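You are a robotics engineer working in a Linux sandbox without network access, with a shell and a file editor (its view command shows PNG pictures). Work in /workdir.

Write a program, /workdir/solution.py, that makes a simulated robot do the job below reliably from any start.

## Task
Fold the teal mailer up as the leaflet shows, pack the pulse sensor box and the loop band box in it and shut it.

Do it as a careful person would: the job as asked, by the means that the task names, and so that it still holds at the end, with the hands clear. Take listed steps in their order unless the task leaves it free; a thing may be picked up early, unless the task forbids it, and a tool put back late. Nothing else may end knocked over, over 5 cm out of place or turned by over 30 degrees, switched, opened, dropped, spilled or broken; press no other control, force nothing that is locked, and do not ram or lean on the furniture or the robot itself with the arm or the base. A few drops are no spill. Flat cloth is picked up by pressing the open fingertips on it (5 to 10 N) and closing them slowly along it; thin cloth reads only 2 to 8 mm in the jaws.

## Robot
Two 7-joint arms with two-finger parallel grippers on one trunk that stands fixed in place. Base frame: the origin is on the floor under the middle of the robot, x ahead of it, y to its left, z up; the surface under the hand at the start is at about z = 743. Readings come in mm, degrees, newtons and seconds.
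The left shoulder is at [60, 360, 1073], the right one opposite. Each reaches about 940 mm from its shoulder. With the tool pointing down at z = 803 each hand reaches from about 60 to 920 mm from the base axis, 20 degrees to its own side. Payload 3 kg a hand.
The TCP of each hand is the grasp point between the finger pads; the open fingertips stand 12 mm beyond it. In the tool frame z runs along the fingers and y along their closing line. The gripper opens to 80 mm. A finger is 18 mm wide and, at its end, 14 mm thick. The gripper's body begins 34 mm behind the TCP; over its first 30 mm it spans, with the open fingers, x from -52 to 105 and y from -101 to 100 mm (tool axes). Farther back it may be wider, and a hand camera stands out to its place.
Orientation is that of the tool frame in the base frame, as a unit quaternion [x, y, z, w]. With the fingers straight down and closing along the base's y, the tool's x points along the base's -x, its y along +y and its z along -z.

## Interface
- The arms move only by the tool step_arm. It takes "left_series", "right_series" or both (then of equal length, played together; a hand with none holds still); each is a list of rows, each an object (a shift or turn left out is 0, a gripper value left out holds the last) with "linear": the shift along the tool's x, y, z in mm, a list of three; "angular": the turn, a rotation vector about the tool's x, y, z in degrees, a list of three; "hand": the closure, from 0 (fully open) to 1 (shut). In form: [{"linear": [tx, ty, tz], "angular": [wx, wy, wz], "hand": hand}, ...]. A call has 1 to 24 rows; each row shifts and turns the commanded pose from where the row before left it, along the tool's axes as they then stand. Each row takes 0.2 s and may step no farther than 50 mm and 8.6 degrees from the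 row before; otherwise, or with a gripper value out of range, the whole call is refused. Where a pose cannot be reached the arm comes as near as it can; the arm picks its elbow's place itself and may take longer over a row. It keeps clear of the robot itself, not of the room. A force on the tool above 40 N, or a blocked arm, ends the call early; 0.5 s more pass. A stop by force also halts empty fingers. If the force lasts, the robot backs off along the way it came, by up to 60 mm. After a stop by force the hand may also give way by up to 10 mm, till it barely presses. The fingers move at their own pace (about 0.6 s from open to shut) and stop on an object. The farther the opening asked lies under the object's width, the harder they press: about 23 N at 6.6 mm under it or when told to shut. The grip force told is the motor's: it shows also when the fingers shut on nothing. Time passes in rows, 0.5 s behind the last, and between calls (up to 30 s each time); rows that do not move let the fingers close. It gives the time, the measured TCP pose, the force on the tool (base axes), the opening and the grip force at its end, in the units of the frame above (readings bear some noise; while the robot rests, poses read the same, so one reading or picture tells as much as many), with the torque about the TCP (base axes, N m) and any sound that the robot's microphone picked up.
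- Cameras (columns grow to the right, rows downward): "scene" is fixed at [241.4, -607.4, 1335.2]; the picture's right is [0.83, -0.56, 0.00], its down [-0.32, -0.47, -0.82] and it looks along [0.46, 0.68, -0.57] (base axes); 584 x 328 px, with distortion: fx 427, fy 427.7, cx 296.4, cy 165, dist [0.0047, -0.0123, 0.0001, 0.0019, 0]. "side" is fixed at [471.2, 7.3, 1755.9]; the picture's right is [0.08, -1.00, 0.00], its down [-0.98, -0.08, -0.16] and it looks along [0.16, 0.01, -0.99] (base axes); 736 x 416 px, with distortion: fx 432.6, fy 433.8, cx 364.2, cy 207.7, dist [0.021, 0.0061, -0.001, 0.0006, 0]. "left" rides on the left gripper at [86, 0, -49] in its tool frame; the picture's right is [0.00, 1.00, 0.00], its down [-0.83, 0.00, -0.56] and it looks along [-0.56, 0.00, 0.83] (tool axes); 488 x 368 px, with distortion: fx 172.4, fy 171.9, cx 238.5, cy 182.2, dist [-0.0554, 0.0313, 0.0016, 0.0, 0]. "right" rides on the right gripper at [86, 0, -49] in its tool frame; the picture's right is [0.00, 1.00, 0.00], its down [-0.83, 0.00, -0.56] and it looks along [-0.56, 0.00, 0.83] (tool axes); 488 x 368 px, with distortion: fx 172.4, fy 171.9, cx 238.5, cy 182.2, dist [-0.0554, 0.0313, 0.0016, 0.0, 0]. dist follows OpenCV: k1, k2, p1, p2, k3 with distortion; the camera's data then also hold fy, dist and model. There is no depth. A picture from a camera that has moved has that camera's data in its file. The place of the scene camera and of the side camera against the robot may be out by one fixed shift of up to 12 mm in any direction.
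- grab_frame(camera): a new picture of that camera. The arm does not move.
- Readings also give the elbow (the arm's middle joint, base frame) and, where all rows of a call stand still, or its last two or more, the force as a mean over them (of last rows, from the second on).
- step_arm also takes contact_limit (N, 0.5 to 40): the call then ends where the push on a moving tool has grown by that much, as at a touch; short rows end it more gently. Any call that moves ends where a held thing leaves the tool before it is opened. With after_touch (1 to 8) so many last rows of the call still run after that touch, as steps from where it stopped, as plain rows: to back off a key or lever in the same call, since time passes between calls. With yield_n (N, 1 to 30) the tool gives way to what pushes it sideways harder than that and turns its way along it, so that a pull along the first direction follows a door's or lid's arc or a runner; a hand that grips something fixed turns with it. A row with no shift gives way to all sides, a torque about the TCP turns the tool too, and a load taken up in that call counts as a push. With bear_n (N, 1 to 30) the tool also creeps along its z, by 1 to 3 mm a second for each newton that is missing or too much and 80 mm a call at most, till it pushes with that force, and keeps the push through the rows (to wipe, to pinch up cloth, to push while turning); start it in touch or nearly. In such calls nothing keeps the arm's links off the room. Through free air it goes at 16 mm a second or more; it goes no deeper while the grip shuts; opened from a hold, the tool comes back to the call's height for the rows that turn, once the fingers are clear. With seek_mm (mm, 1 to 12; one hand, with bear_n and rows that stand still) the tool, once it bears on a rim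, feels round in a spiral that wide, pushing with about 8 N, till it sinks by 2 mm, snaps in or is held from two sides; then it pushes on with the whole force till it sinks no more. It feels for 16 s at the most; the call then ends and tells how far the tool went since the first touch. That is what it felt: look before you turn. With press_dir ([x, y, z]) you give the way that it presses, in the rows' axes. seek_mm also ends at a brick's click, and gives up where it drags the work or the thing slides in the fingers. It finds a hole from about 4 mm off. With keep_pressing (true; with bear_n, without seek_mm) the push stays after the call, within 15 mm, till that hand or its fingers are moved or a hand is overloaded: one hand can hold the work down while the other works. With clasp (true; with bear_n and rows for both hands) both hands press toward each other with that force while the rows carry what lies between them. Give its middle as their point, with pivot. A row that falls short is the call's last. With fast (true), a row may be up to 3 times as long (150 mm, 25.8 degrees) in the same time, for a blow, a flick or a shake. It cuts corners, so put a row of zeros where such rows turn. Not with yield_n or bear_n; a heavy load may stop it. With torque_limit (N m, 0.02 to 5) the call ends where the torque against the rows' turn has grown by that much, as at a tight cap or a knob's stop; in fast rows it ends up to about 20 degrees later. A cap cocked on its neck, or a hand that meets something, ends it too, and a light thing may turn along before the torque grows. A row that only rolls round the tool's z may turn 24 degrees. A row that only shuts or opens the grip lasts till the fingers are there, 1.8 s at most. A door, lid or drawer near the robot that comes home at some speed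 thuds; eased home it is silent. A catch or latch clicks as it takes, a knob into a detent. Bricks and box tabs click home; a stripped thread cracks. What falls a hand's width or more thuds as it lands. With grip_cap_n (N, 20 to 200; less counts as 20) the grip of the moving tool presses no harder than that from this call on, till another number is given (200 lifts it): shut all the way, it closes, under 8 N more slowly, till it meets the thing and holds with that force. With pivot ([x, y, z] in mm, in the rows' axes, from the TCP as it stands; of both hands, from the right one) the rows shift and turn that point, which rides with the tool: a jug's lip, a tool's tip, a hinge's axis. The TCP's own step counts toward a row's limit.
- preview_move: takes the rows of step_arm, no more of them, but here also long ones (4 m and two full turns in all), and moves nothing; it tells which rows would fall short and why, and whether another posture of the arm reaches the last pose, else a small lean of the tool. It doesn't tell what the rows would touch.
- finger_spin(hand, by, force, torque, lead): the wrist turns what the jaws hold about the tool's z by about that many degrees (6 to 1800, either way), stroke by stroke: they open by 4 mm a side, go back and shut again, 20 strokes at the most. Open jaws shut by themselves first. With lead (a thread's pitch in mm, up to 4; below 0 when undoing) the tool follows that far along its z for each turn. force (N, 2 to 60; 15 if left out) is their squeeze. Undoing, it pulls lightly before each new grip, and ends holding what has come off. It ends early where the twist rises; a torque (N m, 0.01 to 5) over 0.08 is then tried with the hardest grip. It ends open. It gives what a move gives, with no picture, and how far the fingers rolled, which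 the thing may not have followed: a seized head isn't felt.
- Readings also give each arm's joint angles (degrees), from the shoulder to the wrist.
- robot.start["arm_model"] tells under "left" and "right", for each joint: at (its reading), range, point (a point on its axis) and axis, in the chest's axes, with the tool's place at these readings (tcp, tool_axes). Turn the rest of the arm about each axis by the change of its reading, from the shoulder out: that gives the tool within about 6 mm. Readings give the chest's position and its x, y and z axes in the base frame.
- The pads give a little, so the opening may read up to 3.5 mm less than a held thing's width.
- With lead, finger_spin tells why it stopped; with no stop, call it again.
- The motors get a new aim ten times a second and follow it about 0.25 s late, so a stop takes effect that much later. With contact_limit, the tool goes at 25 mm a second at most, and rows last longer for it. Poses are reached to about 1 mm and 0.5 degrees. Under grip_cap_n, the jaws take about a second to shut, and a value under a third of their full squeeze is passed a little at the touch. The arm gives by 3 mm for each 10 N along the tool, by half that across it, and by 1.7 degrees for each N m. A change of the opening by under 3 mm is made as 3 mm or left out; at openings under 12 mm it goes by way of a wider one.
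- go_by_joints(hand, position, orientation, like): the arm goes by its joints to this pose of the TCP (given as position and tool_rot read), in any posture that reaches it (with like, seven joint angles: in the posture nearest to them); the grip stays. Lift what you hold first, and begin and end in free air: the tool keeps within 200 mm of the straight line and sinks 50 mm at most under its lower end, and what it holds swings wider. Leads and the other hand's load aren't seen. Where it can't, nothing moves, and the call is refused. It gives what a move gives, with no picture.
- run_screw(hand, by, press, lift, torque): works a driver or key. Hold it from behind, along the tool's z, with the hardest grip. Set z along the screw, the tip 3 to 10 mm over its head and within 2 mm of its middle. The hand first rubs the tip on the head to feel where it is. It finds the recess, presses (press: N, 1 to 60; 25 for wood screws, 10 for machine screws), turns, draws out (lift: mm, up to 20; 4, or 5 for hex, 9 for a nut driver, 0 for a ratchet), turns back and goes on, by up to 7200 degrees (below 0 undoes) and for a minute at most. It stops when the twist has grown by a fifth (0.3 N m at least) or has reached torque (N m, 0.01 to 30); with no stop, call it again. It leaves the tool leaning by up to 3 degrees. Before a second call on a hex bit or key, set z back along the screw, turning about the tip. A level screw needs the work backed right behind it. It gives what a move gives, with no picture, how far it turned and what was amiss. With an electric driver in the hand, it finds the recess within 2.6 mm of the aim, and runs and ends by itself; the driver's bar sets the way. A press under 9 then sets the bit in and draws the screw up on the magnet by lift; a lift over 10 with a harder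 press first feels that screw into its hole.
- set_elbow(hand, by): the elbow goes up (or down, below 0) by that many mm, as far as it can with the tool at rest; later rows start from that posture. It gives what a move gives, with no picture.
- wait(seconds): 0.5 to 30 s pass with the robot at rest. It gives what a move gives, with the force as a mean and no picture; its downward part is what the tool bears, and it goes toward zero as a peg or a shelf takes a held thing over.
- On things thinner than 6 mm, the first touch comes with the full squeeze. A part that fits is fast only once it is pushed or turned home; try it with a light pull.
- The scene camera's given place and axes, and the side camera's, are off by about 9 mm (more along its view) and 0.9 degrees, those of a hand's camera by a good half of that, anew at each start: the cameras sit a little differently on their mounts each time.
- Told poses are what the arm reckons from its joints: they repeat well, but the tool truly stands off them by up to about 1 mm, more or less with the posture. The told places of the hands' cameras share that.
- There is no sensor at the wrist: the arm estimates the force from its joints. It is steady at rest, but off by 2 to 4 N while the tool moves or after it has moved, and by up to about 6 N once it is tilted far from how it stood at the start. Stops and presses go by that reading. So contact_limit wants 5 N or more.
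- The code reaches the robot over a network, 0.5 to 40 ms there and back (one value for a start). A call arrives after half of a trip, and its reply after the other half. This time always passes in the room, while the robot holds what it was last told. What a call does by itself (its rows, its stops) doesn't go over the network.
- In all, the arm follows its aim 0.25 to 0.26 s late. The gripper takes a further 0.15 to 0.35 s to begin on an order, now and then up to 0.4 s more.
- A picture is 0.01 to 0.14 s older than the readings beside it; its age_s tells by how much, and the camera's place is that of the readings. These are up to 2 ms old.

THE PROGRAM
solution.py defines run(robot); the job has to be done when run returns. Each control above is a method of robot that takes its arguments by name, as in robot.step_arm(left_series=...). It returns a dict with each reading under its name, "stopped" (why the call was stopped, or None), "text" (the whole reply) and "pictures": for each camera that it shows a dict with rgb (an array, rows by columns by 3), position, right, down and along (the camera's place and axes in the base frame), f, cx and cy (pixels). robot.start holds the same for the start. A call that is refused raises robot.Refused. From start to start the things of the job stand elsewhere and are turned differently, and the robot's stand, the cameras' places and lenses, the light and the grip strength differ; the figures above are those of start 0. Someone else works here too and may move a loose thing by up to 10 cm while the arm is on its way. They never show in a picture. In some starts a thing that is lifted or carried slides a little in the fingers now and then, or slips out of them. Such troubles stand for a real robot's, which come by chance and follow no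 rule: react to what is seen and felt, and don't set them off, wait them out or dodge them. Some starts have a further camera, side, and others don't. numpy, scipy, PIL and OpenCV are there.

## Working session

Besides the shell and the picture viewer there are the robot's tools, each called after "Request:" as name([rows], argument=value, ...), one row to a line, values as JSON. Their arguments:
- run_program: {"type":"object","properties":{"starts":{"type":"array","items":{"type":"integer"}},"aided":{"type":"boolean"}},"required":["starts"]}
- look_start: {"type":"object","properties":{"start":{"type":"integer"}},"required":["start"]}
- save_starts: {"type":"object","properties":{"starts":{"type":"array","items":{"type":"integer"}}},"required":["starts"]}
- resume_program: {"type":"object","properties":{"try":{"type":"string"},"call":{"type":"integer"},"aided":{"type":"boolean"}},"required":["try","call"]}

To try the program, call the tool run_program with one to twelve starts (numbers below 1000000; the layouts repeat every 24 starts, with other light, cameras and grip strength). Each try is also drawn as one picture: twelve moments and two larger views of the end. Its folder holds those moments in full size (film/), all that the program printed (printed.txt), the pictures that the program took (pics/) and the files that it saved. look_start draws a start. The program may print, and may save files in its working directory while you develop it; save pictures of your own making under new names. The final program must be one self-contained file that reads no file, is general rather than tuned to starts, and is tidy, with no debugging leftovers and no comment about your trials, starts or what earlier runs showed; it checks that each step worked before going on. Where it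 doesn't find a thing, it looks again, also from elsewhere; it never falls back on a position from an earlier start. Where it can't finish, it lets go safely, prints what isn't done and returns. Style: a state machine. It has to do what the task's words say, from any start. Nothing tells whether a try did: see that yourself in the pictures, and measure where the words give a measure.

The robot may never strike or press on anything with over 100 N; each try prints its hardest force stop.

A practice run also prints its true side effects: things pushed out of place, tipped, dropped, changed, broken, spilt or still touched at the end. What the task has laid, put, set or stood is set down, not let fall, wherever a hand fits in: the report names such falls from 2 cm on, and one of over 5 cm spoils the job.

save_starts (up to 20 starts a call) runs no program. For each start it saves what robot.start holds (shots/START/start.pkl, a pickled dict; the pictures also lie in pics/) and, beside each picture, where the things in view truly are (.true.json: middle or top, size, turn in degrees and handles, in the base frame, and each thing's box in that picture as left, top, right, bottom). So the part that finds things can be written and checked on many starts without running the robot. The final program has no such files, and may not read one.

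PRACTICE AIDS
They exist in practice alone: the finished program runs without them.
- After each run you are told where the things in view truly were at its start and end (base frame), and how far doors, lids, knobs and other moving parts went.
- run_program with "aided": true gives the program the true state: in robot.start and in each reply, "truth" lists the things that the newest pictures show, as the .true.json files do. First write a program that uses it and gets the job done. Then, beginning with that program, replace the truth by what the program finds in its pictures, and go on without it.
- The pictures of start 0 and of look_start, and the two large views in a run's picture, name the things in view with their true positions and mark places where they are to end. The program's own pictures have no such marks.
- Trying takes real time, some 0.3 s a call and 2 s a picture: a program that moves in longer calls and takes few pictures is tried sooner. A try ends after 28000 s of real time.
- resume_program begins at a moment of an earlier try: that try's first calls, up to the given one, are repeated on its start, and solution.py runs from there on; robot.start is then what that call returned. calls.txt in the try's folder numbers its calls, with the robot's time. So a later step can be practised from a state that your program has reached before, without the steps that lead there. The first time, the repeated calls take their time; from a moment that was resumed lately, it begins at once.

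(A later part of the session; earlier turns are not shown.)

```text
truly, at the end (base frame, mm): teal mailer middle [538.0, -75.0, 739.0], turned -92.0 degrees; pulse sensor box middle [544.0, -41.0, 749.0], turned -2.0 degrees; teal mailer inside top [542.0, -75.0, 740.0], turned -92.0 degrees; loop band box middle [542.0, -110.0, 749.0], turned 179.0 degrees; teal mailer right wall top middle [536.0, -170.0, 800.0], turned to 88.6 degrees (shut 90.0, open 0.0); teal mailer left wall top middle [541.0, 20.0, 800.0], turned to 88.1 degrees (shut 90.0, open 0.0); teal mailer right front ear middle [504.0, -169.0, 768.0], turned to 89.5 degrees (shut 90.0, open 0.0); teal mailer left front ear middle [510.0, 21.0, 768.0], turned to 89.5 degrees (shut 90.0, open 0.0); teal mailer right outer wall middle [536.0, -173.0, 770.0], turned to 89.5 degrees (shut 90.0, open 0.0); teal mailer left outer wall middle [541.0, 24.0, 770.0], turned to 89.5 degrees (shut 90.0, open 0.0); teal mailer right inner wall middle [536.0, -166.0, 770.0], turned to 90.8 degrees (shut 90.0, open 0.0); teal mailer left inner wall middle [541.0, 16.0, 770.0], turned to 91.2 degrees (shut 90.0, open 0.0); teal mailer right lid wing middle [537.0, -157.0, 776.0], turned to 101.6 degrees (shut 90.0, open 0.0); teal mailer left lid wing middle [542.0, 7.0, 776.0], turned to 102.9 degrees (shut 90.0, open 0.0); teal mailer right back ear middle [567.0, -171.0, 768.0], turned to 89.5 degrees (shut 90.0, open 0.0); teal mailer left back ear middle [572.0, 19.0, 768.0], turned to 89.5 degrees (shut 90.0, open 0.0)
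truly, parts that move: teal mailer right front ear turns from 90 (shut) to 0 (open) degrees: -0 at the start, -38 to 143.6 on the way, 89.5 at the end; teal mailer left inner wall turns from 90 (shut) to 0 (open) degrees: 0 at the start, 0 to 106.8 on the way, 91.2 at the end; teal mailer left wall top turns from 90 (shut) to 0 (open) degrees: 0 at the start, -0.2 to 90.7 on the way, 88.1 at the end; teal mailer right inner wall turns from 90 (shut) to 0 (open) degrees: 0 at the start, 0 to 106.4 on the way, 90.8 at the end; teal mailer right wall top turns from 90 (shut) to 0 (open) degrees: 0 at the start, -0.2 to 89.8 on the way, 88.6 at the end; teal mailer left outer wall turns from 90 (shut) to 0 (open) degrees: -0 at the start, -2.1 to 90.4 on the way, 89.5 at the end; teal mailer left front ear turns from 90 (shut) to 0 (open) degrees: -0 at the start, -38 to 144.4 on the way, 89.5 at the end; teal mailer right outer wall turns from 90 (shut) to 0 (open) degrees: -0 at the start, -2.1 to 90.4 on the way, 89.5 at the end
The mailer is folded, packed and shut.

start 129: the program ran to its end; ended at 881 s after 375 calls; force stops 0; side effects: none; picture: runs/073_start129/film.png
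truly, at the start (base frame, mm): teal mailer middle [577.0, 28.0, 749.0], turned -53.0 degrees; pulse sensor box middle [680.0, 380.0, 756.0], turned 101.0 degrees; teal mailer inside top [580.0, 31.0, 750.0], turned -53.0 degrees; loop band box middle [616.0, -254.0, 756.0], turned 117.0 degrees; teal mailer right front ear middle [580.0, -119.0, 749.0], turned to -0.0 degrees (shut 90.0, open 0.0); teal mailer front wall middle [508.0, -24.0, 749.0], turned to 0.0 degrees (shut 90.0, open 0.0); teal mailer right outer wall middle [654.0, -75.0, 749.0], turned to -0.0 degrees (shut 90.0, open 0.0); teal mailer right wall top middle [675.0, -102.0, 749.0], turned to 0.0 degrees (shut 90.0, open 0.0); teal mailer right inner wall middle [695.0, -129.0, 749.0], turned to 0.0 degrees (shut 90.0, open 0.0); teal mailer left inner wall middle [459.0, 185.0, 749.0], turned to 0.0 degrees (shut 90.0, open 0.0); teal mailer left wall top middle [479.0, 158.0, 749.0], turned to 0.0 degrees (shut 90.0, open 0.0); teal mailer left back ear middle [573.0, 176.0, 749.0], turned to 0.0 degrees (shut 90.0, open 0.0); teal mailer left outer wall middle [499.0, 131.0, 749.0], turned to -0.0 degrees (shut 90.0, open 0.0); teal mailer left lid wing middle [650.0, 220.0, 749.0], turned to 0.0 degrees (shut 90.0, open 0.0); teal mailer left front ear middle [436.0, 73.0, 749.0], turned to -0.0 degrees (shut 90.0, open 0.0); teal mailer right back ear middle [717.0, -16.0, 749.0], turned to 0.0 degrees (shut 90.0, open 0.0)
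truly, at the end (base frame, mm): teal mailer middle [539.0, -65.0, 749.0], turned -86.0 degrees; pulse sensor box middle [541.0, -31.0, 759.0], turned -176.0 degrees; teal mailer inside top [543.0, -65.0, 750.0], turned -86.0 degrees; loop band box middle [547.0, -100.0, 759.0], turned -176.0 degrees; teal mailer left wall top middle [533.0, 30.0, 810.0], turned to 87.8 degrees (shut 90.0, open 0.0); teal mailer right wall top middle [545.0, -161.0, 810.0], turned to 88.7 degrees (shut 90.0, open 0.0); teal mailer left front ear middle [501.0, 27.0, 778.0], turned to 89.5 degrees (shut 90.0, open 0.0); teal mailer right front ear middle [513.0, -162.0, 778.0], turned to 89.5 degrees (shut 90.0, open 0.0); teal mailer left outer wall middle [532.0, 33.0, 780.0], turned to 89.5 degrees (shut 90.0, open 0.0); teal mailer left inner wall middle [533.0, 26.0, 780.0], turned to 91.5 degrees (shut 90.0, open 0.0); teal mailer right outer wall middle [545.0, -164.0, 780.0], turned to 89.5 degrees (shut 90.0, open 0.0); teal mailer left lid wing middle [534.0, 17.0, 785.0], turned to 101.5 degrees (shut 90.0, open 0.0); teal mailer right inner wall middle [545.0, -157.0, 780.0], turned to 90.6 degrees (shut 90.0, open 0.0); teal mailer right lid wing middle [545.0, -147.0, 786.0], turned to 102.9 degrees (shut 90.0, open 0.0); teal mailer left back ear middle [563.0, 31.0, 777.0], turned to 89.5 degrees (shut 90.0, open 0.0); teal mailer right back ear middle [576.0, -158.0, 777.0], turned to 89.5 degrees (shut 90.0, open 0.0)
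truly, parts that move: teal mailer right front ear turns from 90 (shut) to 0 (open) degrees: -0 at the start, -47.5 to 146.3 on the way, 89.5 at the end; teal mailer front wall turns from 90 (shut) to 0 (open) degrees: 0 at the start, -3.4 to 153.1 on the way, 89.2 at the end; teal mailer right outer wall turns from 90 (shut) to 0 (open) degrees: -0 at the start, -2.4 to 90.4 on the way, 89.5 at the end; teal mailer right wall top turns from 90 (shut) to 0 (open) degrees: 0 at the start, -0.1 to 89.9 on the way, 88.7 at the end; teal mailer right inner wall turns from 90 (shut) to 0 (open) degrees: 0 at the start, 0 to 105.1 on the way, 90.6 at the end; teal mailer left inner wall turns from 90 (shut) to 0 (open) degrees: 0 at the start, -0.1 to 105.2 on the way, 91.5 at the end; teal mailer left wall top turns from 90 (shut) to 0 (open) degrees: 0 at the start, -0.2 to 95.5 on the way, 87.8 at the end; teal mailer left back ear turns from 90 (shut) to 0 (open) degrees: 0 at the start, -43.6 to 139.5 on the way, 89.5 at the end
The mailer is folded, packed and shut.
```

View /workdir/runs/073_start126/film.png

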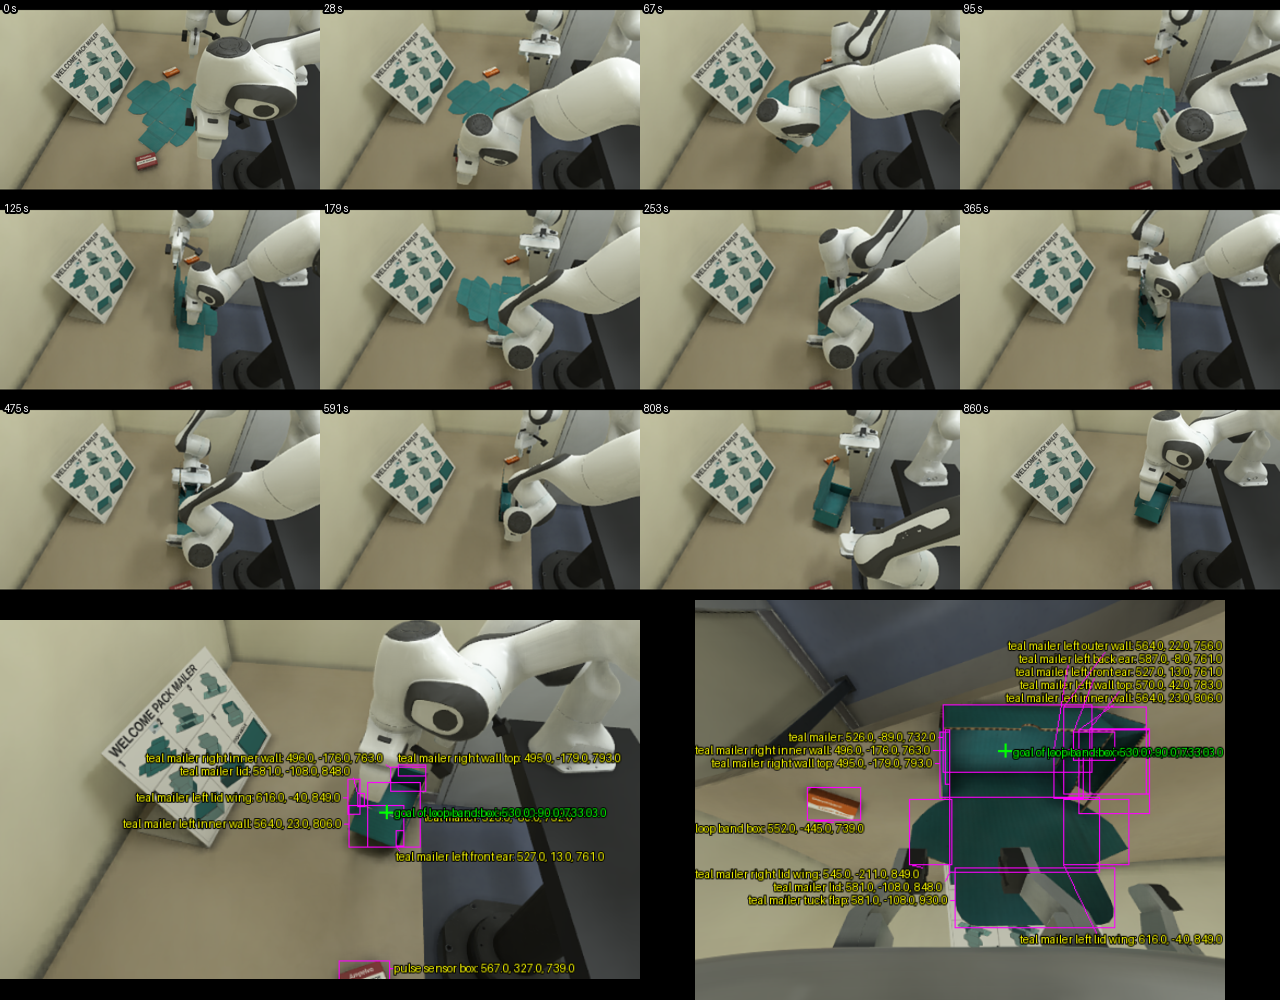

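View /workdir/runs/073_start125/film.png

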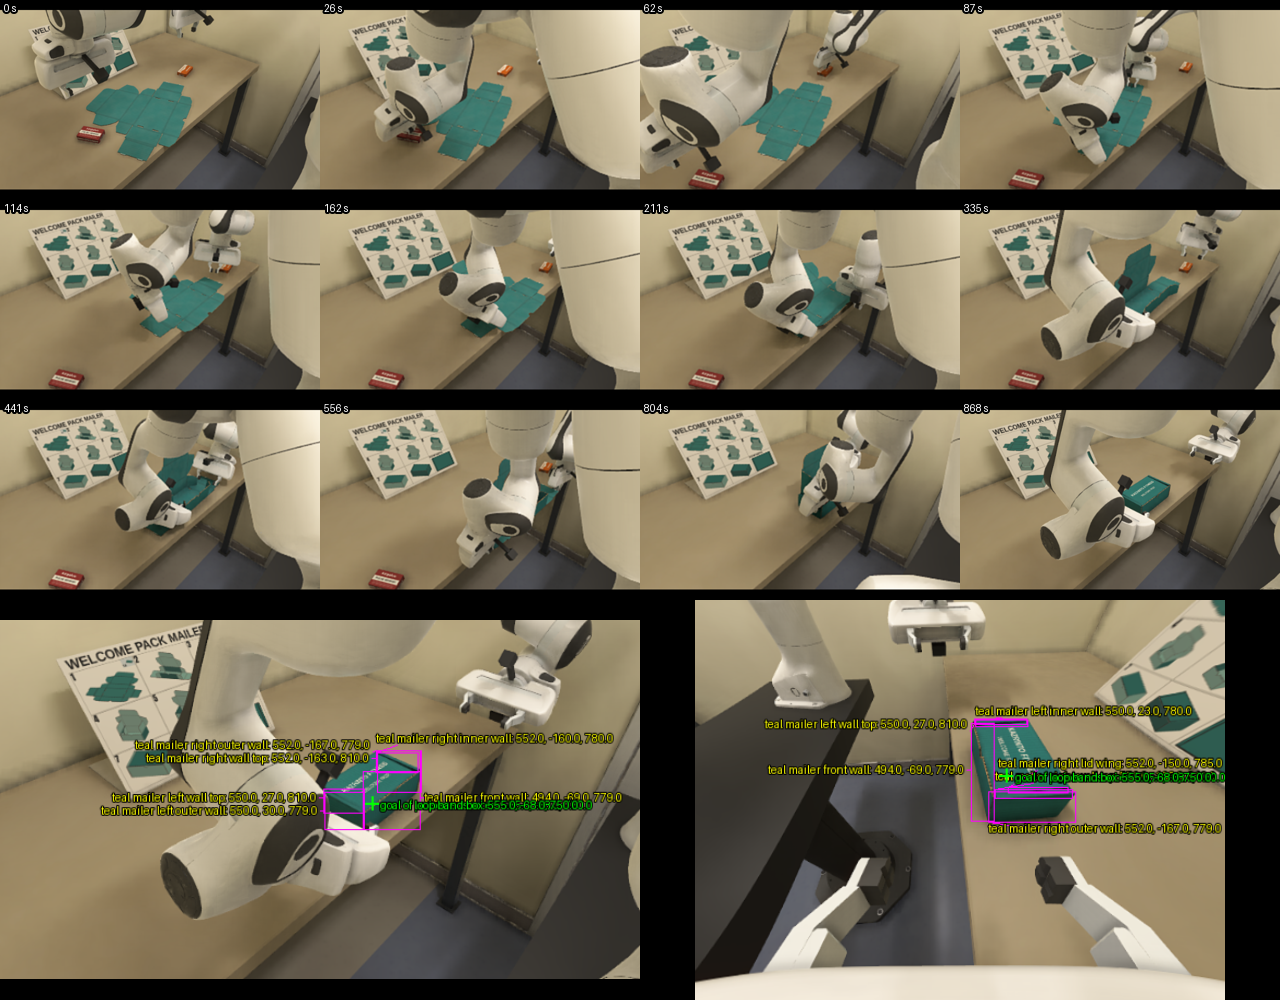

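```bash
cd /workdir && mkdir -p bak/dev_073 && cp dev/{core,model,eyes,job,dbg}.py solution.py bak/dev_073/ && ls runs/073_start126 runs/073_start126/pics | head -100 | tr '\n' ' '; sed -n '1,3p;215,300p' runs/073_start126/calls.txt | cut -c1-170
```

```text
runs/073_start126: calls.txt film film.png pics printed.txt solution.py  runs/073_start126/pics: 000_left.json 000_left.png 000_right.json 000_right.png 000_scene.json 000_scene.png 000_side.json 000_side.png 004_left.json 004_left.png 005_right.json 005_right.png 010_left.json 010_left.png 011_right.json 011_right.png 016_left.json 016_left.png 017_right.json 017_right.png 021_left.json 021_left.png 035_left.json 035_left.png 039_right.json 039_right.png 052_right.json 052_right.png 057_left.json 057_left.png 058_right.json 058_right.png 071_left.json 071_left.png 072_right.json 072_right.png 083_left.json 083_left.png 084_right.json 084_right.png 105_left.json 105_left.png 106_right.json 106_right.png 125_left.json 125_left.png 126_right.json 126_right.png 144_left.json 144_left.png 145_right.json 145_right.png 167_left.json 167_left.png 168_right.json 168_right.png 186_left.json 186_left.png 187_right.json 187_right.png 204_left.json 204_left.png 205_right.json 205_right.png 224_left.json 224_left.png 225_right.json 225_right.png 244_left.json 244_left.png 245_right.json 245_right.png 258_left.json 258_left.png 259_right.json 259_right.png 272_left.json 272_left.png 273_right.json 273_right.png 324_left.json 324_left.png 325_right.json 325_right.png 342_left.json 342_left.png 343_right.json 343_right.png 359_left.json 359_left.png 360_right.json 1 1.2 s step_arm
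2 3.5 s step_arm
3 4.5 s wait
215 512.5 s step_arm
216 513.7 s go_by_joints
217 516.2 s step_arm
218 517.2 s wait
219 517.2 s grab_frame
220 517.2 s grab_frame
221 520.0 s step_arm
222 523.5 s step_arm
223 526.4 s step_arm
224 528.3 s step_arm
225 531.0 s step_arm
226 533.8 s step_arm
227 539.0 s step_arm
228 541.2 s step_arm
229 543.3 s step_arm
230 545.9 s step_arm
231 546.9 s wait
232 546.9 s grab_frame
233 546.9 s grab_frame
234 550.8 s step_arm
235 552.5 s step_arm
236 555.9 s step_arm
237 560.0 s step_arm
238 561.5 s step_arm
239 567.5 s step_arm
240 568.2 s step_arm
241 568.9 s step_arm
242 570.4 s wait
243 571.1 s step_arm
244 573.4 s step_arm
245 574.5 s step_arm
246 575.2 s step_arm
247 576.7 s wait
248 578.3 s step_arm
249 580.6 s step_arm
250 582.5 s step_arm
251 583.5 s step_arm
252 585.9 s step_arm
253 587.0 s step_arm
254 589.3 s step_arm
255 590.5 s go_by_joints
256 592.4 s step_arm
257 597.7 s step_arm
258 599.1 s step_arm
259 599.8 s step_arm
260 601.3 s wait
261 602.0 s step_arm
262 604.3 s step_arm
263 605.4 s step_arm
264 606.1 s step_arm
265 607.6 s wait
266 608.3 s step_arm
267 610.6 s step_arm
268 611.7 s step_arm
269 612.4 s step_arm
270 613.9 s wait
271 615.0 s step_arm
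272 617.5 s step_arm
273 618.6 s step_arm
274 619.9 s step_arm
275 622.2 s step_arm
276 623.5 s step_arm
277 625.8 s step_arm
278 626.5 s step_arm
279 629.1 s step_arm
280 630.1 s wait
281 630.1 s grab_frame
282 630.1 s grab_frame
283 635.2 s step_arm
284 635.9 s step_arm
285 640.8 s step_arm
286 642.1 s step_arm
287 643.6 s step_arm
288 646.5 s step_arm
289 648.5 s step_arm
290 650.6 s step_arm
291 652.1 s step_arm
292 653.0 s step_arm
293 655.3 s step_arm
294 657.0 s go_by_joints
295 658.8 s go_by_joints
296 661.3 s step_arm
297 662.3 s wait
298 662.3 s grab_frame
299 662.3 s grab_frame
300 665.7 s step_arm
```

```bash
cd /workdir && dev/mk stop=pack && cat dev/sumlog dev/mont.py
```

```text
#!/usr/bin/env python3
"""compact summary of the newest run (or the one named)"""
import sys,glob,re,itertools,numpy as np
n=sys.argv[1] if sys.argv[1:] else sorted(glob.glob('/workdir/runs/*'))[-1].split('/')[-1][:3]
N=dict(survey=1,raise_back=2,raise_front=2,crease_front=2,crease_back=2,bend_ears=3,crease_ears=3,raise_sides=3,roll_sides=2,pack=3,fold_wings=3,shut_lid=2)
for d in sorted(glob.glob(f'/workdir/runs/{n}_*')):
    L=open(d+'/log.txt').read().split('\n'); S=[l.split()[2] for l in L if ' == ' in l]
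    E=np.array([[float(x) for x in m.groups()] for l in L if (m:=re.search(r'see (\S+) .*err (\S+) (\S+) y(\S+)',l))]); A=[float(m[1]) for l in L if (m:=re.search(r'see (\S+) ',l))]
    print('#',d.split('/')[-1],*[f'{s}x{k}' for s,g in itertools.groupby(S) if (k:=len(list(g)))!=N.get(s)],f'| agree>={min(A or [0])}',f'err {E[:,1:3].mean(0).round(1)} max {abs(E[:,1:]).max(0)}' if len(E) else '')
    for l in [l for l in L if re.search(r'Trouble|TROUBLE|CRASH|Error|Not done|is folded|^  in |! \d+ (?!heard: click|stopped in row .*left the tool)',l)][:9]: print('  ',l[:170])
import pickle,numpy as np,cv2,sys
for cam in ['side','scene']:
  for part in range(2):
    ims=[]
    for s in range(part*12,part*12+12):
        st=pickle.load(open(f'shots/{s}/start.pkl','rb'))
        im=st['pictures'][cam]['rgb'][...,::-1].copy()
        if part==0 and s<3: print(im.shape)
        im=cv2.resize(im,(584,330))
        cv2.putText(im,str(s),(5,25),0,0.8,(0,0,255),2)
        ims.append(im)
    cv2.imwrite(f'view/{cam}_{part}.png',np.vstack([np.hstack(ims[i*3:i*3+3]) for i in range(4)]))
```

Request:
run_program(starts=[126], aided=true)

```text
start 126: the program ran to its end; ended at 742 s after 352 calls; force stops 2, the hardest at 46 N; side effects: none; picture: runs/074_start126/film.png
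truly, at the start (base frame, mm): teal mailer middle [609.0, -23.0, 732.0], turned -121.0 degrees; pulse sensor box middle [713.0, 236.0, 739.0], turned -156.0 degrees; teal mailer inside top [612.0, -25.0, 733.0], turned -121.0 degrees; loop band box middle [668.0, -309.0, 739.0], turned 39.0 degrees; teal mailer right back ear middle [619.0, -170.0, 732.0], turned to 0.0 degrees (shut 90.0, open 0.0); teal mailer right inner wall middle [507.0, -191.0, 732.0], turned to 0.0 degrees (shut 90.0, open 0.0); teal mailer right wall top middle [524.0, -162.0, 732.0], turned to 0.0 degrees (shut 90.0, open 0.0); teal mailer right outer wall middle [541.0, -133.0, 732.0], turned to -0.0 degrees (shut 90.0, open 0.0); teal mailer right lid wing middle [700.0, -207.0, 732.0], turned to 0.0 degrees (shut 90.0, open 0.0); teal mailer left front ear middle [598.0, 124.0, 732.0], turned to -0.0 degrees (shut 90.0, open 0.0); teal mailer right front ear middle [473.0, -81.0, 732.0], turned to -0.0 degrees (shut 90.0, open 0.0); teal mailer back wall middle [683.0, -68.0, 732.0], turned to -0.0 degrees (shut 90.0, open 0.0); teal mailer lid middle [756.0, -113.0, 732.0], turned to -0.0 degrees (shut 90.0, open 0.0); teal mailer left wall top middle [693.0, 116.0, 732.0], turned to 0.0 degrees (shut 90.0, open 0.0); teal mailer left inner wall middle [710.0, 145.0, 732.0], turned to 0.0 degrees (shut 90.0, open 0.0); teal mailer left outer wall middle [676.0, 87.0, 732.0], turned to -0.0 degrees (shut 90.0, open 0.0)
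truly, at the end (base frame, mm): teal mailer middle [550.0, -70.0, 788.0], turned -83.0 degrees; pulse sensor box middle [566.0, 328.0, 739.0], turned -155.0 degrees; teal mailer inside top [551.0, -69.0, 785.0], turned -83.0 degrees; loop band box middle [555.0, -444.0, 739.0], turned 39.0 degrees; teal mailer left front ear middle [568.0, 28.0, 821.0], turned to 89.5 degrees (shut 90.0, open 0.0); teal mailer left outer wall middle [569.0, 32.0, 789.0], turned to 89.5 degrees (shut 90.0, open 0.0); teal mailer left inner wall middle [570.0, 25.0, 789.0], turned to 90.6 degrees (shut 90.0, open 0.0); teal mailer right wall top middle [616.0, -201.0, 789.0], turned to 13.3 degrees (shut 90.0, open 0.0); teal mailer left wall top middle [600.0, 32.0, 789.0], turned to 88.7 degrees (shut 90.0, open 0.0); teal mailer right outer wall middle [587.0, -183.0, 789.0], turned to 51.5 degrees (shut 90.0, open 0.0); teal mailer right front ear middle [590.0, -162.0, 821.0], turned to 85.9 degrees (shut 90.0, open 0.0); teal mailer left back ear middle [568.0, 28.0, 757.0], turned to 89.5 degrees (shut 90.0, open 0.0); teal mailer right inner wall middle [638.0, -178.0, 789.0], turned to 71.1 degrees (shut 90.0, open 0.0); teal mailer right back ear middle [590.0, -162.0, 757.0], turned to 86.3 degrees (shut 90.0, open 0.0); teal mailer left lid wing middle [653.0, 53.0, 733.0], turned to 0.1 degrees (shut 90.0, open 0.0); teal mailer front wall middle [579.0, -66.0, 846.0], turned to 88.5 degrees (shut 90.0, open 0.0)
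truly, parts that move: teal mailer right back ear turns from 90 (shut) to 0 (open) degrees: 0 at the start, -43.4 to 138.8 on the way, 86.3 at the end; teal mailer right inner wall turns from 90 (shut) to 0 (open) degrees: 0 at the start, 0 to 129.1 on the way, 71.1 at the end; teal mailer right wall top turns from 90 (shut) to 0 (open) degrees: 0 at the start, -9.3 to 90 on the way, 13.3 at the end; teal mailer right outer wall turns from 90 (shut) to 0 (open) degrees: -0 at the start, -2.1 to 90.4 on the way, 51.5 at the end; teal mailer right lid wing turns from 90 (shut) to 0 (open) degrees: 0 at the start, 0 to 0 on the way, 0 at the end; teal mailer left front ear turns from 90 (shut) to 0 (open) degrees: -0 at the start, -42.8 to 145.2 on the way, 89.5 at the end; teal mailer right front ear turns from 90 (shut) to 0 (open) degrees: -0 at the start, -42.8 to 145 on the way, 85.9 at the end; teal mailer back wall turns from 90 (shut) to 0 (open) degrees: -0 at the start, -1.4 to 151.7 on the way, 89.5 at the end
```

```bash
cd /workdir && grep -n "see" runs/074_start126/log.txt | cut -c1-150; sed -n '/== roll_sides/,$p' runs/074_start126/log.txt | cut -c1-190 | head -60; echo; for d in runs/069*; do echo $d $(grep -m1 " see " $d/log.txt | cut -c1-70); sed -n '/== roll_sides/,/== pack/p' $d/log.txt | grep "pressed\|heard" | cut -c1-75 | tr '\n' ';'; echo; done
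```

```text
2:15 see 0.82 0.79 at [608.  -23.6 730.1] -121.3 err 1.0 -0.6 y-0.3  :
11:49 see 0.79 at [608.  -24.1 730.1] -121.3 err 1.5 -0.2 y-0.3  :
13:  ~ 53 teal mailer [609. -23. 732.] -> [565. -65. 732.] hand 155 last seen 53
14:  ~ 54 teal mailer [565. -65. 732.] -> [553. -66. 732.] hand 188 last seen 54
16:60 see 0.79 at [551.5 -66.4 730.1] -96.6 err 0.5 -0.4 y0.4  :
19:70 see 0.80 at [542.4 -69.  730.1] -93.0 err 1.0 -0.6 y-0.0  :
22:80 see 0.79 at [537.7 -69.5 730.1] -91.6 err 0.5 -0.3 y0.4  :
24:  ~ 83 teal mailer [538. -69. 732.] -> [534. -69. 757.] hand 118 last seen 83
26:  ~ 85 teal mailer [534. -69. 757.] -> [538. -69. 743.] hand 118 last seen 85
30:97 see 0.77 at [534.2 -69.3 730.1] -91.8 err 0.3 -0.8 y0.2  : B29 L1
34:113 see 0.75 at [539.5 -69.3 730.1] -90.4 err 1.4 -0.5 y-0.4  : F46
38:129 see 0.79 at [544.4 -68.9 730.1] -89.3 err 0.9 -0.6 y-0.3  : F89 lf-20 rf-21
43:148 see 0.86 at [546.  -68.7 730.1] -89.4 err 0.7 1.0 y-0.4  : B92 lb-23 rb-23
50:165 see 0.82 at [546.4 -68.9 730.1] -89.8 err 0.9 0.4 y0.2  : F86 B87 lf39 lb40
56:181 see 0.78 at [546.  -69.  730.1] -89.4 err 1.0 0.0 y-0.4 li4/0 : F85 rf38 rb41
61:199 see 0.77 at [546.6 -71.  730.1] -89.2 err 0.9 -0.4 y-0.2 lo-4/0 lt4/-0 li5/0 : F90 B92 lf84 lb84
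65:217 see 0.75 at [547.4 -69.4 730.1] -89.2 err 1.4 0.3 y-0.2 lo-4/0 lt5/-0 li5/0 : F88 rf88 rb82
67:  ~ 222 teal mailer [546. -68. 732.] -> [460. -68. 732.] hand 206 last seen 222
69:229 see 0.73 at [459.4 -68.9 730.1] -90.4 err 0.9 -0.6 y-0.4 li4/0 : B86
71:  ~ 235 teal mailer [461. -69. 732.] -> [540. -69. 732.] hand 242 last seen 235
75:243 see 0.77 at [540.7 -69.3 730.1] -90.4 err 1.3 -0.3 y0.6  : lo18 lt18 li4 ro19 rt18 ri5
89:273 see 0.69 at [543.7 -78.9 730.1] -89.8 err 0.9 0.7 y0.2 lt6/51 li60/4 rf85/90 rb82/90 rt86/70 ri20/107 : lo50 lt6 li60 ro91 rt86 ri20
98:298 see 0.61 at [543.6 -79.3 730.1] -89.7 err 1.3 0.5 y0.3 rb83/90 rt84/70 ri90/105 : ro90 rt84 ri90
104:  ~ 307 teal mailer [545. -73. 733.] -> [500. -79. 770.] hand 113 last seen 307
105:  ~ 308 teal mailer [500. -79. 770.] -> [551. -69. 789.] hand 139 last seen 308
107:315 see 0.01 at [554.3 -79.9 730.1] -85.7 err 10.2 3.5 y-2.7 ro80/52 rt74/13 ri90/71 : ro80 rt74 ri90
108:320 see 0.03 at [545.4 -70.1 730.1] -88.6 err 0.0 -4.6 y-5.6 ro88/52 rt86/13 ri90/71 : ro88 rt86 ri90
113:328 see 0.01 at [551.1 -78.4 730.1] -89.1 err 8.5 1.0 y-6.1 ro80/52 rt74/13 ri92/71 : ro80 rt74 ri92
114:333 see 0.03 at [543.  -70.1 730.1] -87.3 err -0.2 -7.0 y-4.3 ro96/52 rt84/13 ri90/71 : ro96 rt84 ri90
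119:341 see 0.01 at [549.3 -78.7 730.1] -89.1 err 8.7 -0.8 y-6.1 ro84/52 rt74/13 ri80/71 : ro84 rt74 ri80
120:346 see 0.02 at [545.1 -70.8 730.1] -90.1 err 0.8 -4.9 y-7.1 ro96/52 rt98/13 ri90/71 : ro96 rt98 ri90
243 == roll_sides t=565 | moved -1,0,-0 y-1 t0 | F89 B86 lf86 lb83 lo18 lt19 li4 rf86 rb82 ro18 rt19 ri4
246 =upright llag -0.6,-0.1,-0.9 | F89 B84 lf88 lb86 lo69 lt33 li10 rf88 rb86 ro70 rt32 ri9
247 level llag -0.7,0.9,-0.0 rlag -0.1,0.4,1.1 | lf90 lb90 lo90 lt79 li13 rf90 rb90 ro90 rt78 ri12
252 pinch rgrip 20.3/19N | moved 5,1,1 y0 t0 | B86 lo84 lt88 li11 rt88 ri76
254 pressed 33.2 rlag -0.7,0.3,13.2 rgrip 20.2/18N | moved 5,1,-0 y0 t0 | rt84 ri81
257 pinch rlag -0.2,0.7,2.3 rgrip 18.2/21N | moved 5,1,-0 y0 t0 | rt79 ri88
259 pressed 34.8 rlag -0.2,1.4,13.4 rgrip 15.7/15N | moved 3,1,-0 y0 t0 | rt74 ri98
262 pinch rgrip 12.8/19N | moved 1,1,-0 y-1 t0 | rt70 ri105
  ! 264 stopped in row 10 (right hand): the force on the tool passed its limit at 40 N (the readings are from after the stop); the commanded pose is now the measured one
264 =TROUBLE rgrip 11.8/11N | moved 1,2,-0 y-1 t0 | F88 B86 lf89 lb89 lo84 lt87 li10 rf90 rb90 ro90 rt70 ri107
  in roll_sides:self.latch(hand) > latch:move(8, (91.5, depth, 7)) [  9.  37.  24. 120.  74.  22. -43.] [ 39.  31. -14. 131.  22.  20.   7.]
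Trouble with rolling the sides in: a move ended early: stopped in row 10 (right hand): the force on the tool passed its limit at 40 N (the readings are from after the stop); the commanded po
267 == roll_sides t=609 | moved 9,2,-0 y0 t0 | F88 B86 lf86? lb84? lo49 lt51 li4 rf90 rb90 ro90 rt70 ri107
273 see 0.69 at [543.7 -78.9 730.1] -89.8 err 0.9 0.7 y0.2 lt6/51 li60/4 rf85/90 rb82/90 rt86/70 ri20/107 : lo50 lt6 li60 ro91 rt86 ri20
276 stood | moved 4,-1,-0 y-0 t0 | lf89 lb89 lo85 lt87 li9
279 pinch lgrip 19.8/20N | moved -5,0,1 y-0 t0 | lo90 lt84 li81
281 pressed 33.0 llag 0.7,0.7,12.5 lgrip 19.4/19N | moved -5,1,-0 y-0 t0 | lt81 li85
284 pinch llag -0.3,0.4,1.5 lgrip 17.8/16N | moved -5,0,-0 y-0 t0 | lt77 li91
  ! 286 heard: click, click
286 pressed 28.8 llag 0.6,0.4,11.5 lgrip 9.4/10N | lt90
289 seated llag 1.3,0.2,10.6 | B88
293 == roll_sides t=656 | F88 B88 lf90 lb90 lo90 lt89 li90 rf90 rb90 ro90 rt70 ri105
298 see 0.61 at [543.6 -79.3 730.1] -89.7 err 1.3 0.5 y0.3 rb83/90 rt84/70 ri90/105 : ro90 rt84 ri90
304 stood llag 0.4,0.5,5.9 lgrip 9.6/21N rlag 2.8,0.9,-0.7 rgrip 59.8/11N | rf88 rb87 ro70 rt26 ri84
  ! 305 stopped in row 16 (right hand): the force on the tool passed its limit at 46 N (the readings are from after the stop); the commanded pose is now the measured one
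305 =TROUBLE lgrip 9.6/21N rgrip 53.4/18N | moved -0,1,-0 y-0 t0 | F88 B89 lf90 lb90 lo90 lt90 li91 rf89 rb96 ro81 rt-9 ri129
  in roll_sides:self.roll_again(hand) > roll_again:self.latch(hand) [ 64.  35. -22. 129.  13.   9.  34.] [ 42.  28. -18. 131.  25.  23.   4.]
Trouble with rolling the sides in: a move ended early: stopped in row 16 (right hand): the force on the tool passed its limit at 46 N (the readings are from after the stop); the commanded po
  ~ 307 teal mailer [545. -73. 733.] -> [500. -79. 770.] hand 113 last seen 307
  ~ 308 teal mailer [500. -79. 770.] -> [551. -69. 789.] hand 139 last seen 308
308 == roll_sides t=685 | moved -10,8,57 y7 t90 | F88 B90 lf90 lb90 lo90 lt89 li91 rf86 rb86 ro52 rt13 ri71
315 see 0.01 at [554.3 -79.9 730.1] -85.7 err 10.2 3.5 y-2.7 ro80/52 rt74/13 ri90/71 : ro80 rt74 ri90
320 see 0.03 at [545.4 -70.1 730.1] -88.6 err 0.0 -4.6 y-5.6 ro88/52 rt86/13 ri90/71 : ro88 rt86 ri90
320 =TROUBLE | moved -9,6,56 y7 t90 | F88 B90? lf90 lb90 lo90 lt89 li91 rf86 rb86 ro52 rt13 ri71
  in roll_sides:self.look() > look:raise Trouble('the mailer cannot be made out') [ -1.   8.   8. 145.  90.  68.  29.] [ -4.  10. -14. 142.  71.  82.  28.]
Trouble with rolling the sides in: the mailer cannot be made out
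323 == roll_sides t=706 | moved -9,6,56 y7 t90 | F88 B90? lf90 lb90 lo90 lt89 li91 rf86 rb86 ro52 rt13 ri71
328 see 0.01 at [551.1 -78.4 730.1] -89.1 err 8.5 1.0 y-6.1 ro80/52 rt74/13 ri92/71 : ro80 rt74 ri92
333 see 0.03 at [543.  -70.1 730.1] -87.3 err -0.2 -7.0 y-4.3 ro96/52 rt84/13 ri90/71 : ro96 rt84 ri90
333 =TROUBLE | moved -9,6,56 y7 t90 | F88 B90? lf90 lb90 lo90 lt89 li91 rf86 rb86 ro52 rt13 ri71
  in roll_sides:self.look() > look:raise Trouble('the mailer cannot be made out') [ -2.   8.   9. 145.  90.  68.  29.] [ -6.  10. -12. 142.  71.  82.  27.]
Trouble with rolling the sides in: the mailer cannot be made out
336 == roll_sides t=722 | moved -9,6,56 y7 t90 | F88 B90? lf90 lb90 lo90 lt89 li91 rf86 rb86 ro52 rt13 ri71
341 see 0.01 at [549.3 -78.7 730.1] -89.1 err 8.7 -0.8 y-6.1 ro84/52 rt74/13 ri80/71 : ro84 rt74 ri80
346 see 0.02 at [545.1 -70.8 730.1] -90.1 err 0.8 -4.9 y-7.1 ro96/52 rt98/13 ri90/71 : ro96 rt98 ri90
346 =TROUBLE | moved -9,6,56 y7 t90 | F88 B90? lf90 lb90 lo90 lt89 li91 rf86 rb86 ro52 rt13 ri71
  in roll_sides:self.look() > look:raise Trouble('the mailer cannot be made out') [ -4.   8.  10. 145.  90.  68.  29.] [ -7.  10. -11. 142.  71.  82.  27.]
Trouble with rolling the sides in: the mailer cannot be made out
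Not done: rolling the sides in; packing the boxes; folding the lid's wings; shutting the lid

runs/069_start75 15 see 0.87 0.81 at [576.4 41.9 731. ] -98.4 err 1.0 0.5 y-0.4 :
  ! 224 heard: click, click;224 pressed 24.4 llag -0.4,-0.9,0.8 rlag -0.0,0.5,9.1 rgrip 9.4/10N | B88 r;  ! 237 heard: click, click;237 pressed 25.9 llag 1.0,0.8,9.9 lgrip 9.4/10N | moved 1,2,-0 y-0 t0 | lt8;
runs/069_start77 15 see 0.85 0.83 at [582.7 68.4 733.1] -67.5 err -0.5 -0.1 y0.5 :
  ! 261 heard: click, click;261 pressed 25.7 rlag -0.3,1.2,9.8 rgrip 9.4/10N | rt85 ri96;  ! 272 heard: click, click;272 pressed 22.4 llag 0.9,1.8,10.0 lgrip 9.4/10N | lt82 li98;
runs/069_start78 15 see 0.82 0.80 at [608.5 -22.6 735.9] -121.5 err -0.1 -0.6 y-0.5 :
  ! 248 heard: click, click;248 pressed 27.6 rlag -1.0,0.5,10.3 rgrip 9.3/18N | moved -2,0,0 y-0 t0 | r;  ! 261 heard: click, click;261 pressed 23.6 llag 0.5,0.6,10.5 lgrip 9.5/14N | moved 0,1,1 y-0 t0 | B89;
runs/069_start80 15 see 0.85 0.81 at [593. 75.8 744.7] -63.0 err 0.1 -0.1 y-0.0 :
  ! 241 heard: click, click;241 pressed 21.9 rlag -0.2,0.6,9.4 rgrip 9.6/9N | B88 rt86 ri95;  ! 253 heard: click, click;253 pressed 22.4 llag 1.6,1.1,10.1 lgrip 9.6/9N | moved 2,3,0 y-0 t0 | lt82;
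runs/069_start82 15 see 0.82 0.78 at [574.6 -24.4 735.6] -102.8 err 0.4 -0.3 y0.2 :
  ! 234 heard: click, click;234 pressed 26.5 rlag -0.2,2.0,10.2 rgrip 9.5/13N | moved -0,2,0 y-1 t0 | r;  ! 246 heard: click, click;246 pressed 24.3 llag 0.8,1.3,10.3 lgrip 9.5/12N | moved 1,6,0 y0 t0 | B89 ;
runs/069_start83 15 see 0.87 0.80 at [584.1 38.6 746.6] -90.7 err -0.6 0.1 y0.3 :
  ! 245 heard: click, click;245 pressed 25.1 rlag -1.5,0.8,9.8 rgrip 9.4/11N | moved -2,-1,0 y-0 t0 | r;  ! 258 heard: click, click;258 pressed 23.5 llag 1.7,0.9,10.2 lgrip 9.4/11N | moved 2,2,0 y-0 t0 | F89;
runs/069_start85 15 see 0.86 0.81 at [559.2 -62.8 733.4] -101.2 err 0.7 0.3 y-0.2 :
  ! 226 heard: click, click;226 pressed 21.2 rlag -1.3,1.4,9.5 rgrip 9.5/10N | moved -1,1,-0 y-1 t0 | B;  ! 238 heard: click, click;238 pressed 20.6 llag 0.7,1.2,9.8 lgrip 9.5/11N | moved 0,3,-0 y0 t0 | lt81;
runs/069_start86 15 see 0.84 0.81 at [578.8 132. 732.2] -132.7 err 0.2 1.3 y0.3 :
  ! 238 heard: click, click;238 pressed 26.5 rlag -0.5,0.9,10.2 rgrip 9.4/13N | moved -1,-0,-0 y0 t0 | ;  ! 250 heard: click, click;250 pressed 16.2 llag 1.5,1.3,9.0 lgrip 9.4/12N | moved 2,2,1 y0 t0 | lt81 ;
runs/069_start87 15 see 0.83 0.81 at [617.9 23. 741.8] -39.9 err -0.8 -0.7 y0.1 :
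  ! 237 heard: click, click;237 pressed 23.9 rlag -1.0,0.8,9.9 rgrip 9.5/14N | moved -2,0,0 y0 t0 | B88;  ! 248 heard: click, click;248 pressed 24.4 llag 0.7,0.7,10.3 lgrip 9.5/13N | lt81 li100;
runs/069_start88 15 see 0.83 0.81 at [560.7 7.3 748.7] -122.2 err -0.1 -0.4 y-0.2 :
  ! 244 heard: click, click;244 pressed 21.1 rlag -1.3,0.6,10.4 rgrip 9.6/10N | rt84 ri96;  ! 255 heard: click, click;255 pressed 21.4 llag 0.9,0.9,10.0 lgrip 9.6/10N | B89 lt83 li98;
runs/069_start89 15 see 0.83 0.79 at [615.3 31.4 733.2] -33.1 err -0.0 0.5 y-0.1 :
  ! 263 heard: click, click;263 pressed 22.8 rlag -0.8,0.9,9.8 rgrip 9.6/11N | rt82 ri99;  ! 275 heard: click, click;275 pressed 23.5 llag 1.1,1.4,10.3 lgrip 9.6/11N | moved 1,2,-0 y0 t0 | B89;
runs/069_start93 16 see 0.80 0.79 at [648.5 60.8 735.8] -28.2 err 0.1 -1.3 y-0.2 :
  ! 235 heard: click, click;235 pressed 18.8 rlag -0.8,1.7,9.4 rgrip 9.6/12N | moved -1,2,-1 y0 t0 | rt;  ! 247 heard: click, click;247 pressed 20.9 llag 1.5,2.0,9.7 lgrip 9.6/15N | moved -0,4,0 y0 t0 | B89 ;
```

```bash
cd /workdir; for d in runs/069_start7* runs/069_start80 runs/068*; do echo $d; sed -n '/== roll_sides/,/== pack/p' $d/log.txt | grep "pinch" | cut -c1-110; done
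```

```text
runs/069_start75
222 pinch rlag 1.1,-0.3,0.6 rgrip 9.4/30N | lo83 lt87 li11 rt77 ri104
235 pinch llag -0.0,0.1,-0.8 lgrip 9.4/30N | moved -0,2,-0 y-0 t0 | lo90 lt76 li104 ro89
runs/069_start77
259 pinch rgrip 9.2/24N | B87 lb88 lo80 lt90 li11 rt76 ri105
270 pinch lgrip 9.4/24N | lo90 lt75 li105
runs/069_start78
246 pinch rgrip 9.3/44N | lb88 lo80 lt90 li11 ro90 rt79 ri102
259 pinch llag 0.3,-0.6,1.1 lgrip 9.2/44N | moved 0,1,1 y-0 t0 | F88 lo90 lt73 li107
runs/069_start80
239 pinch llag 0.7,-0.5,0.6 rgrip 9.3/29N | lo84 lt86 li12 rt77 ri103
251 pinch lgrip 9.3/29N | moved 0,3,1 y-0 t0 | lo90 lt74 li106
runs/068_start28
237 pinch llag -0.2,-0.4,1.0 rlag 0.1,1.3,-0.0 rgrip 9.2/24N | moved 0,4,-1 y-0 t0 | F87 lf88 lb88 lo81 lt88 l
250 pinch lgrip 9.4/24N | moved 0,5,-1 y-0 t0 | lo90 lt78 li102
runs/068_start31
245 pinch rlag -0.1,0.9,1.9 rgrip 9.2/42N | moved -0,2,0 y-0 t0 | lb88 lo81 lt88 li11 rt75 ri105
256 pinch lgrip 9.2/42N | moved -0,3,0 y-0 t0 | lo90 lt75 li106
runs/068_start33
241 pinch rgrip 9.2/21N | moved -2,-1,1 y0 t0 | B87 lo81 lt89 li11 rt70 ri110
254 pinch llag -0.1,-0.2,-0.8 lgrip 9.2/21N | lo90 lt74 li107
runs/068_start42
246 pinch rgrip 9.4/31N | F87 lo82 lt89 li10 ri102
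258 pinch lgrip 9.2/34N | moved -1,2,0 y0 t0 | lo90 lt75 li105
```

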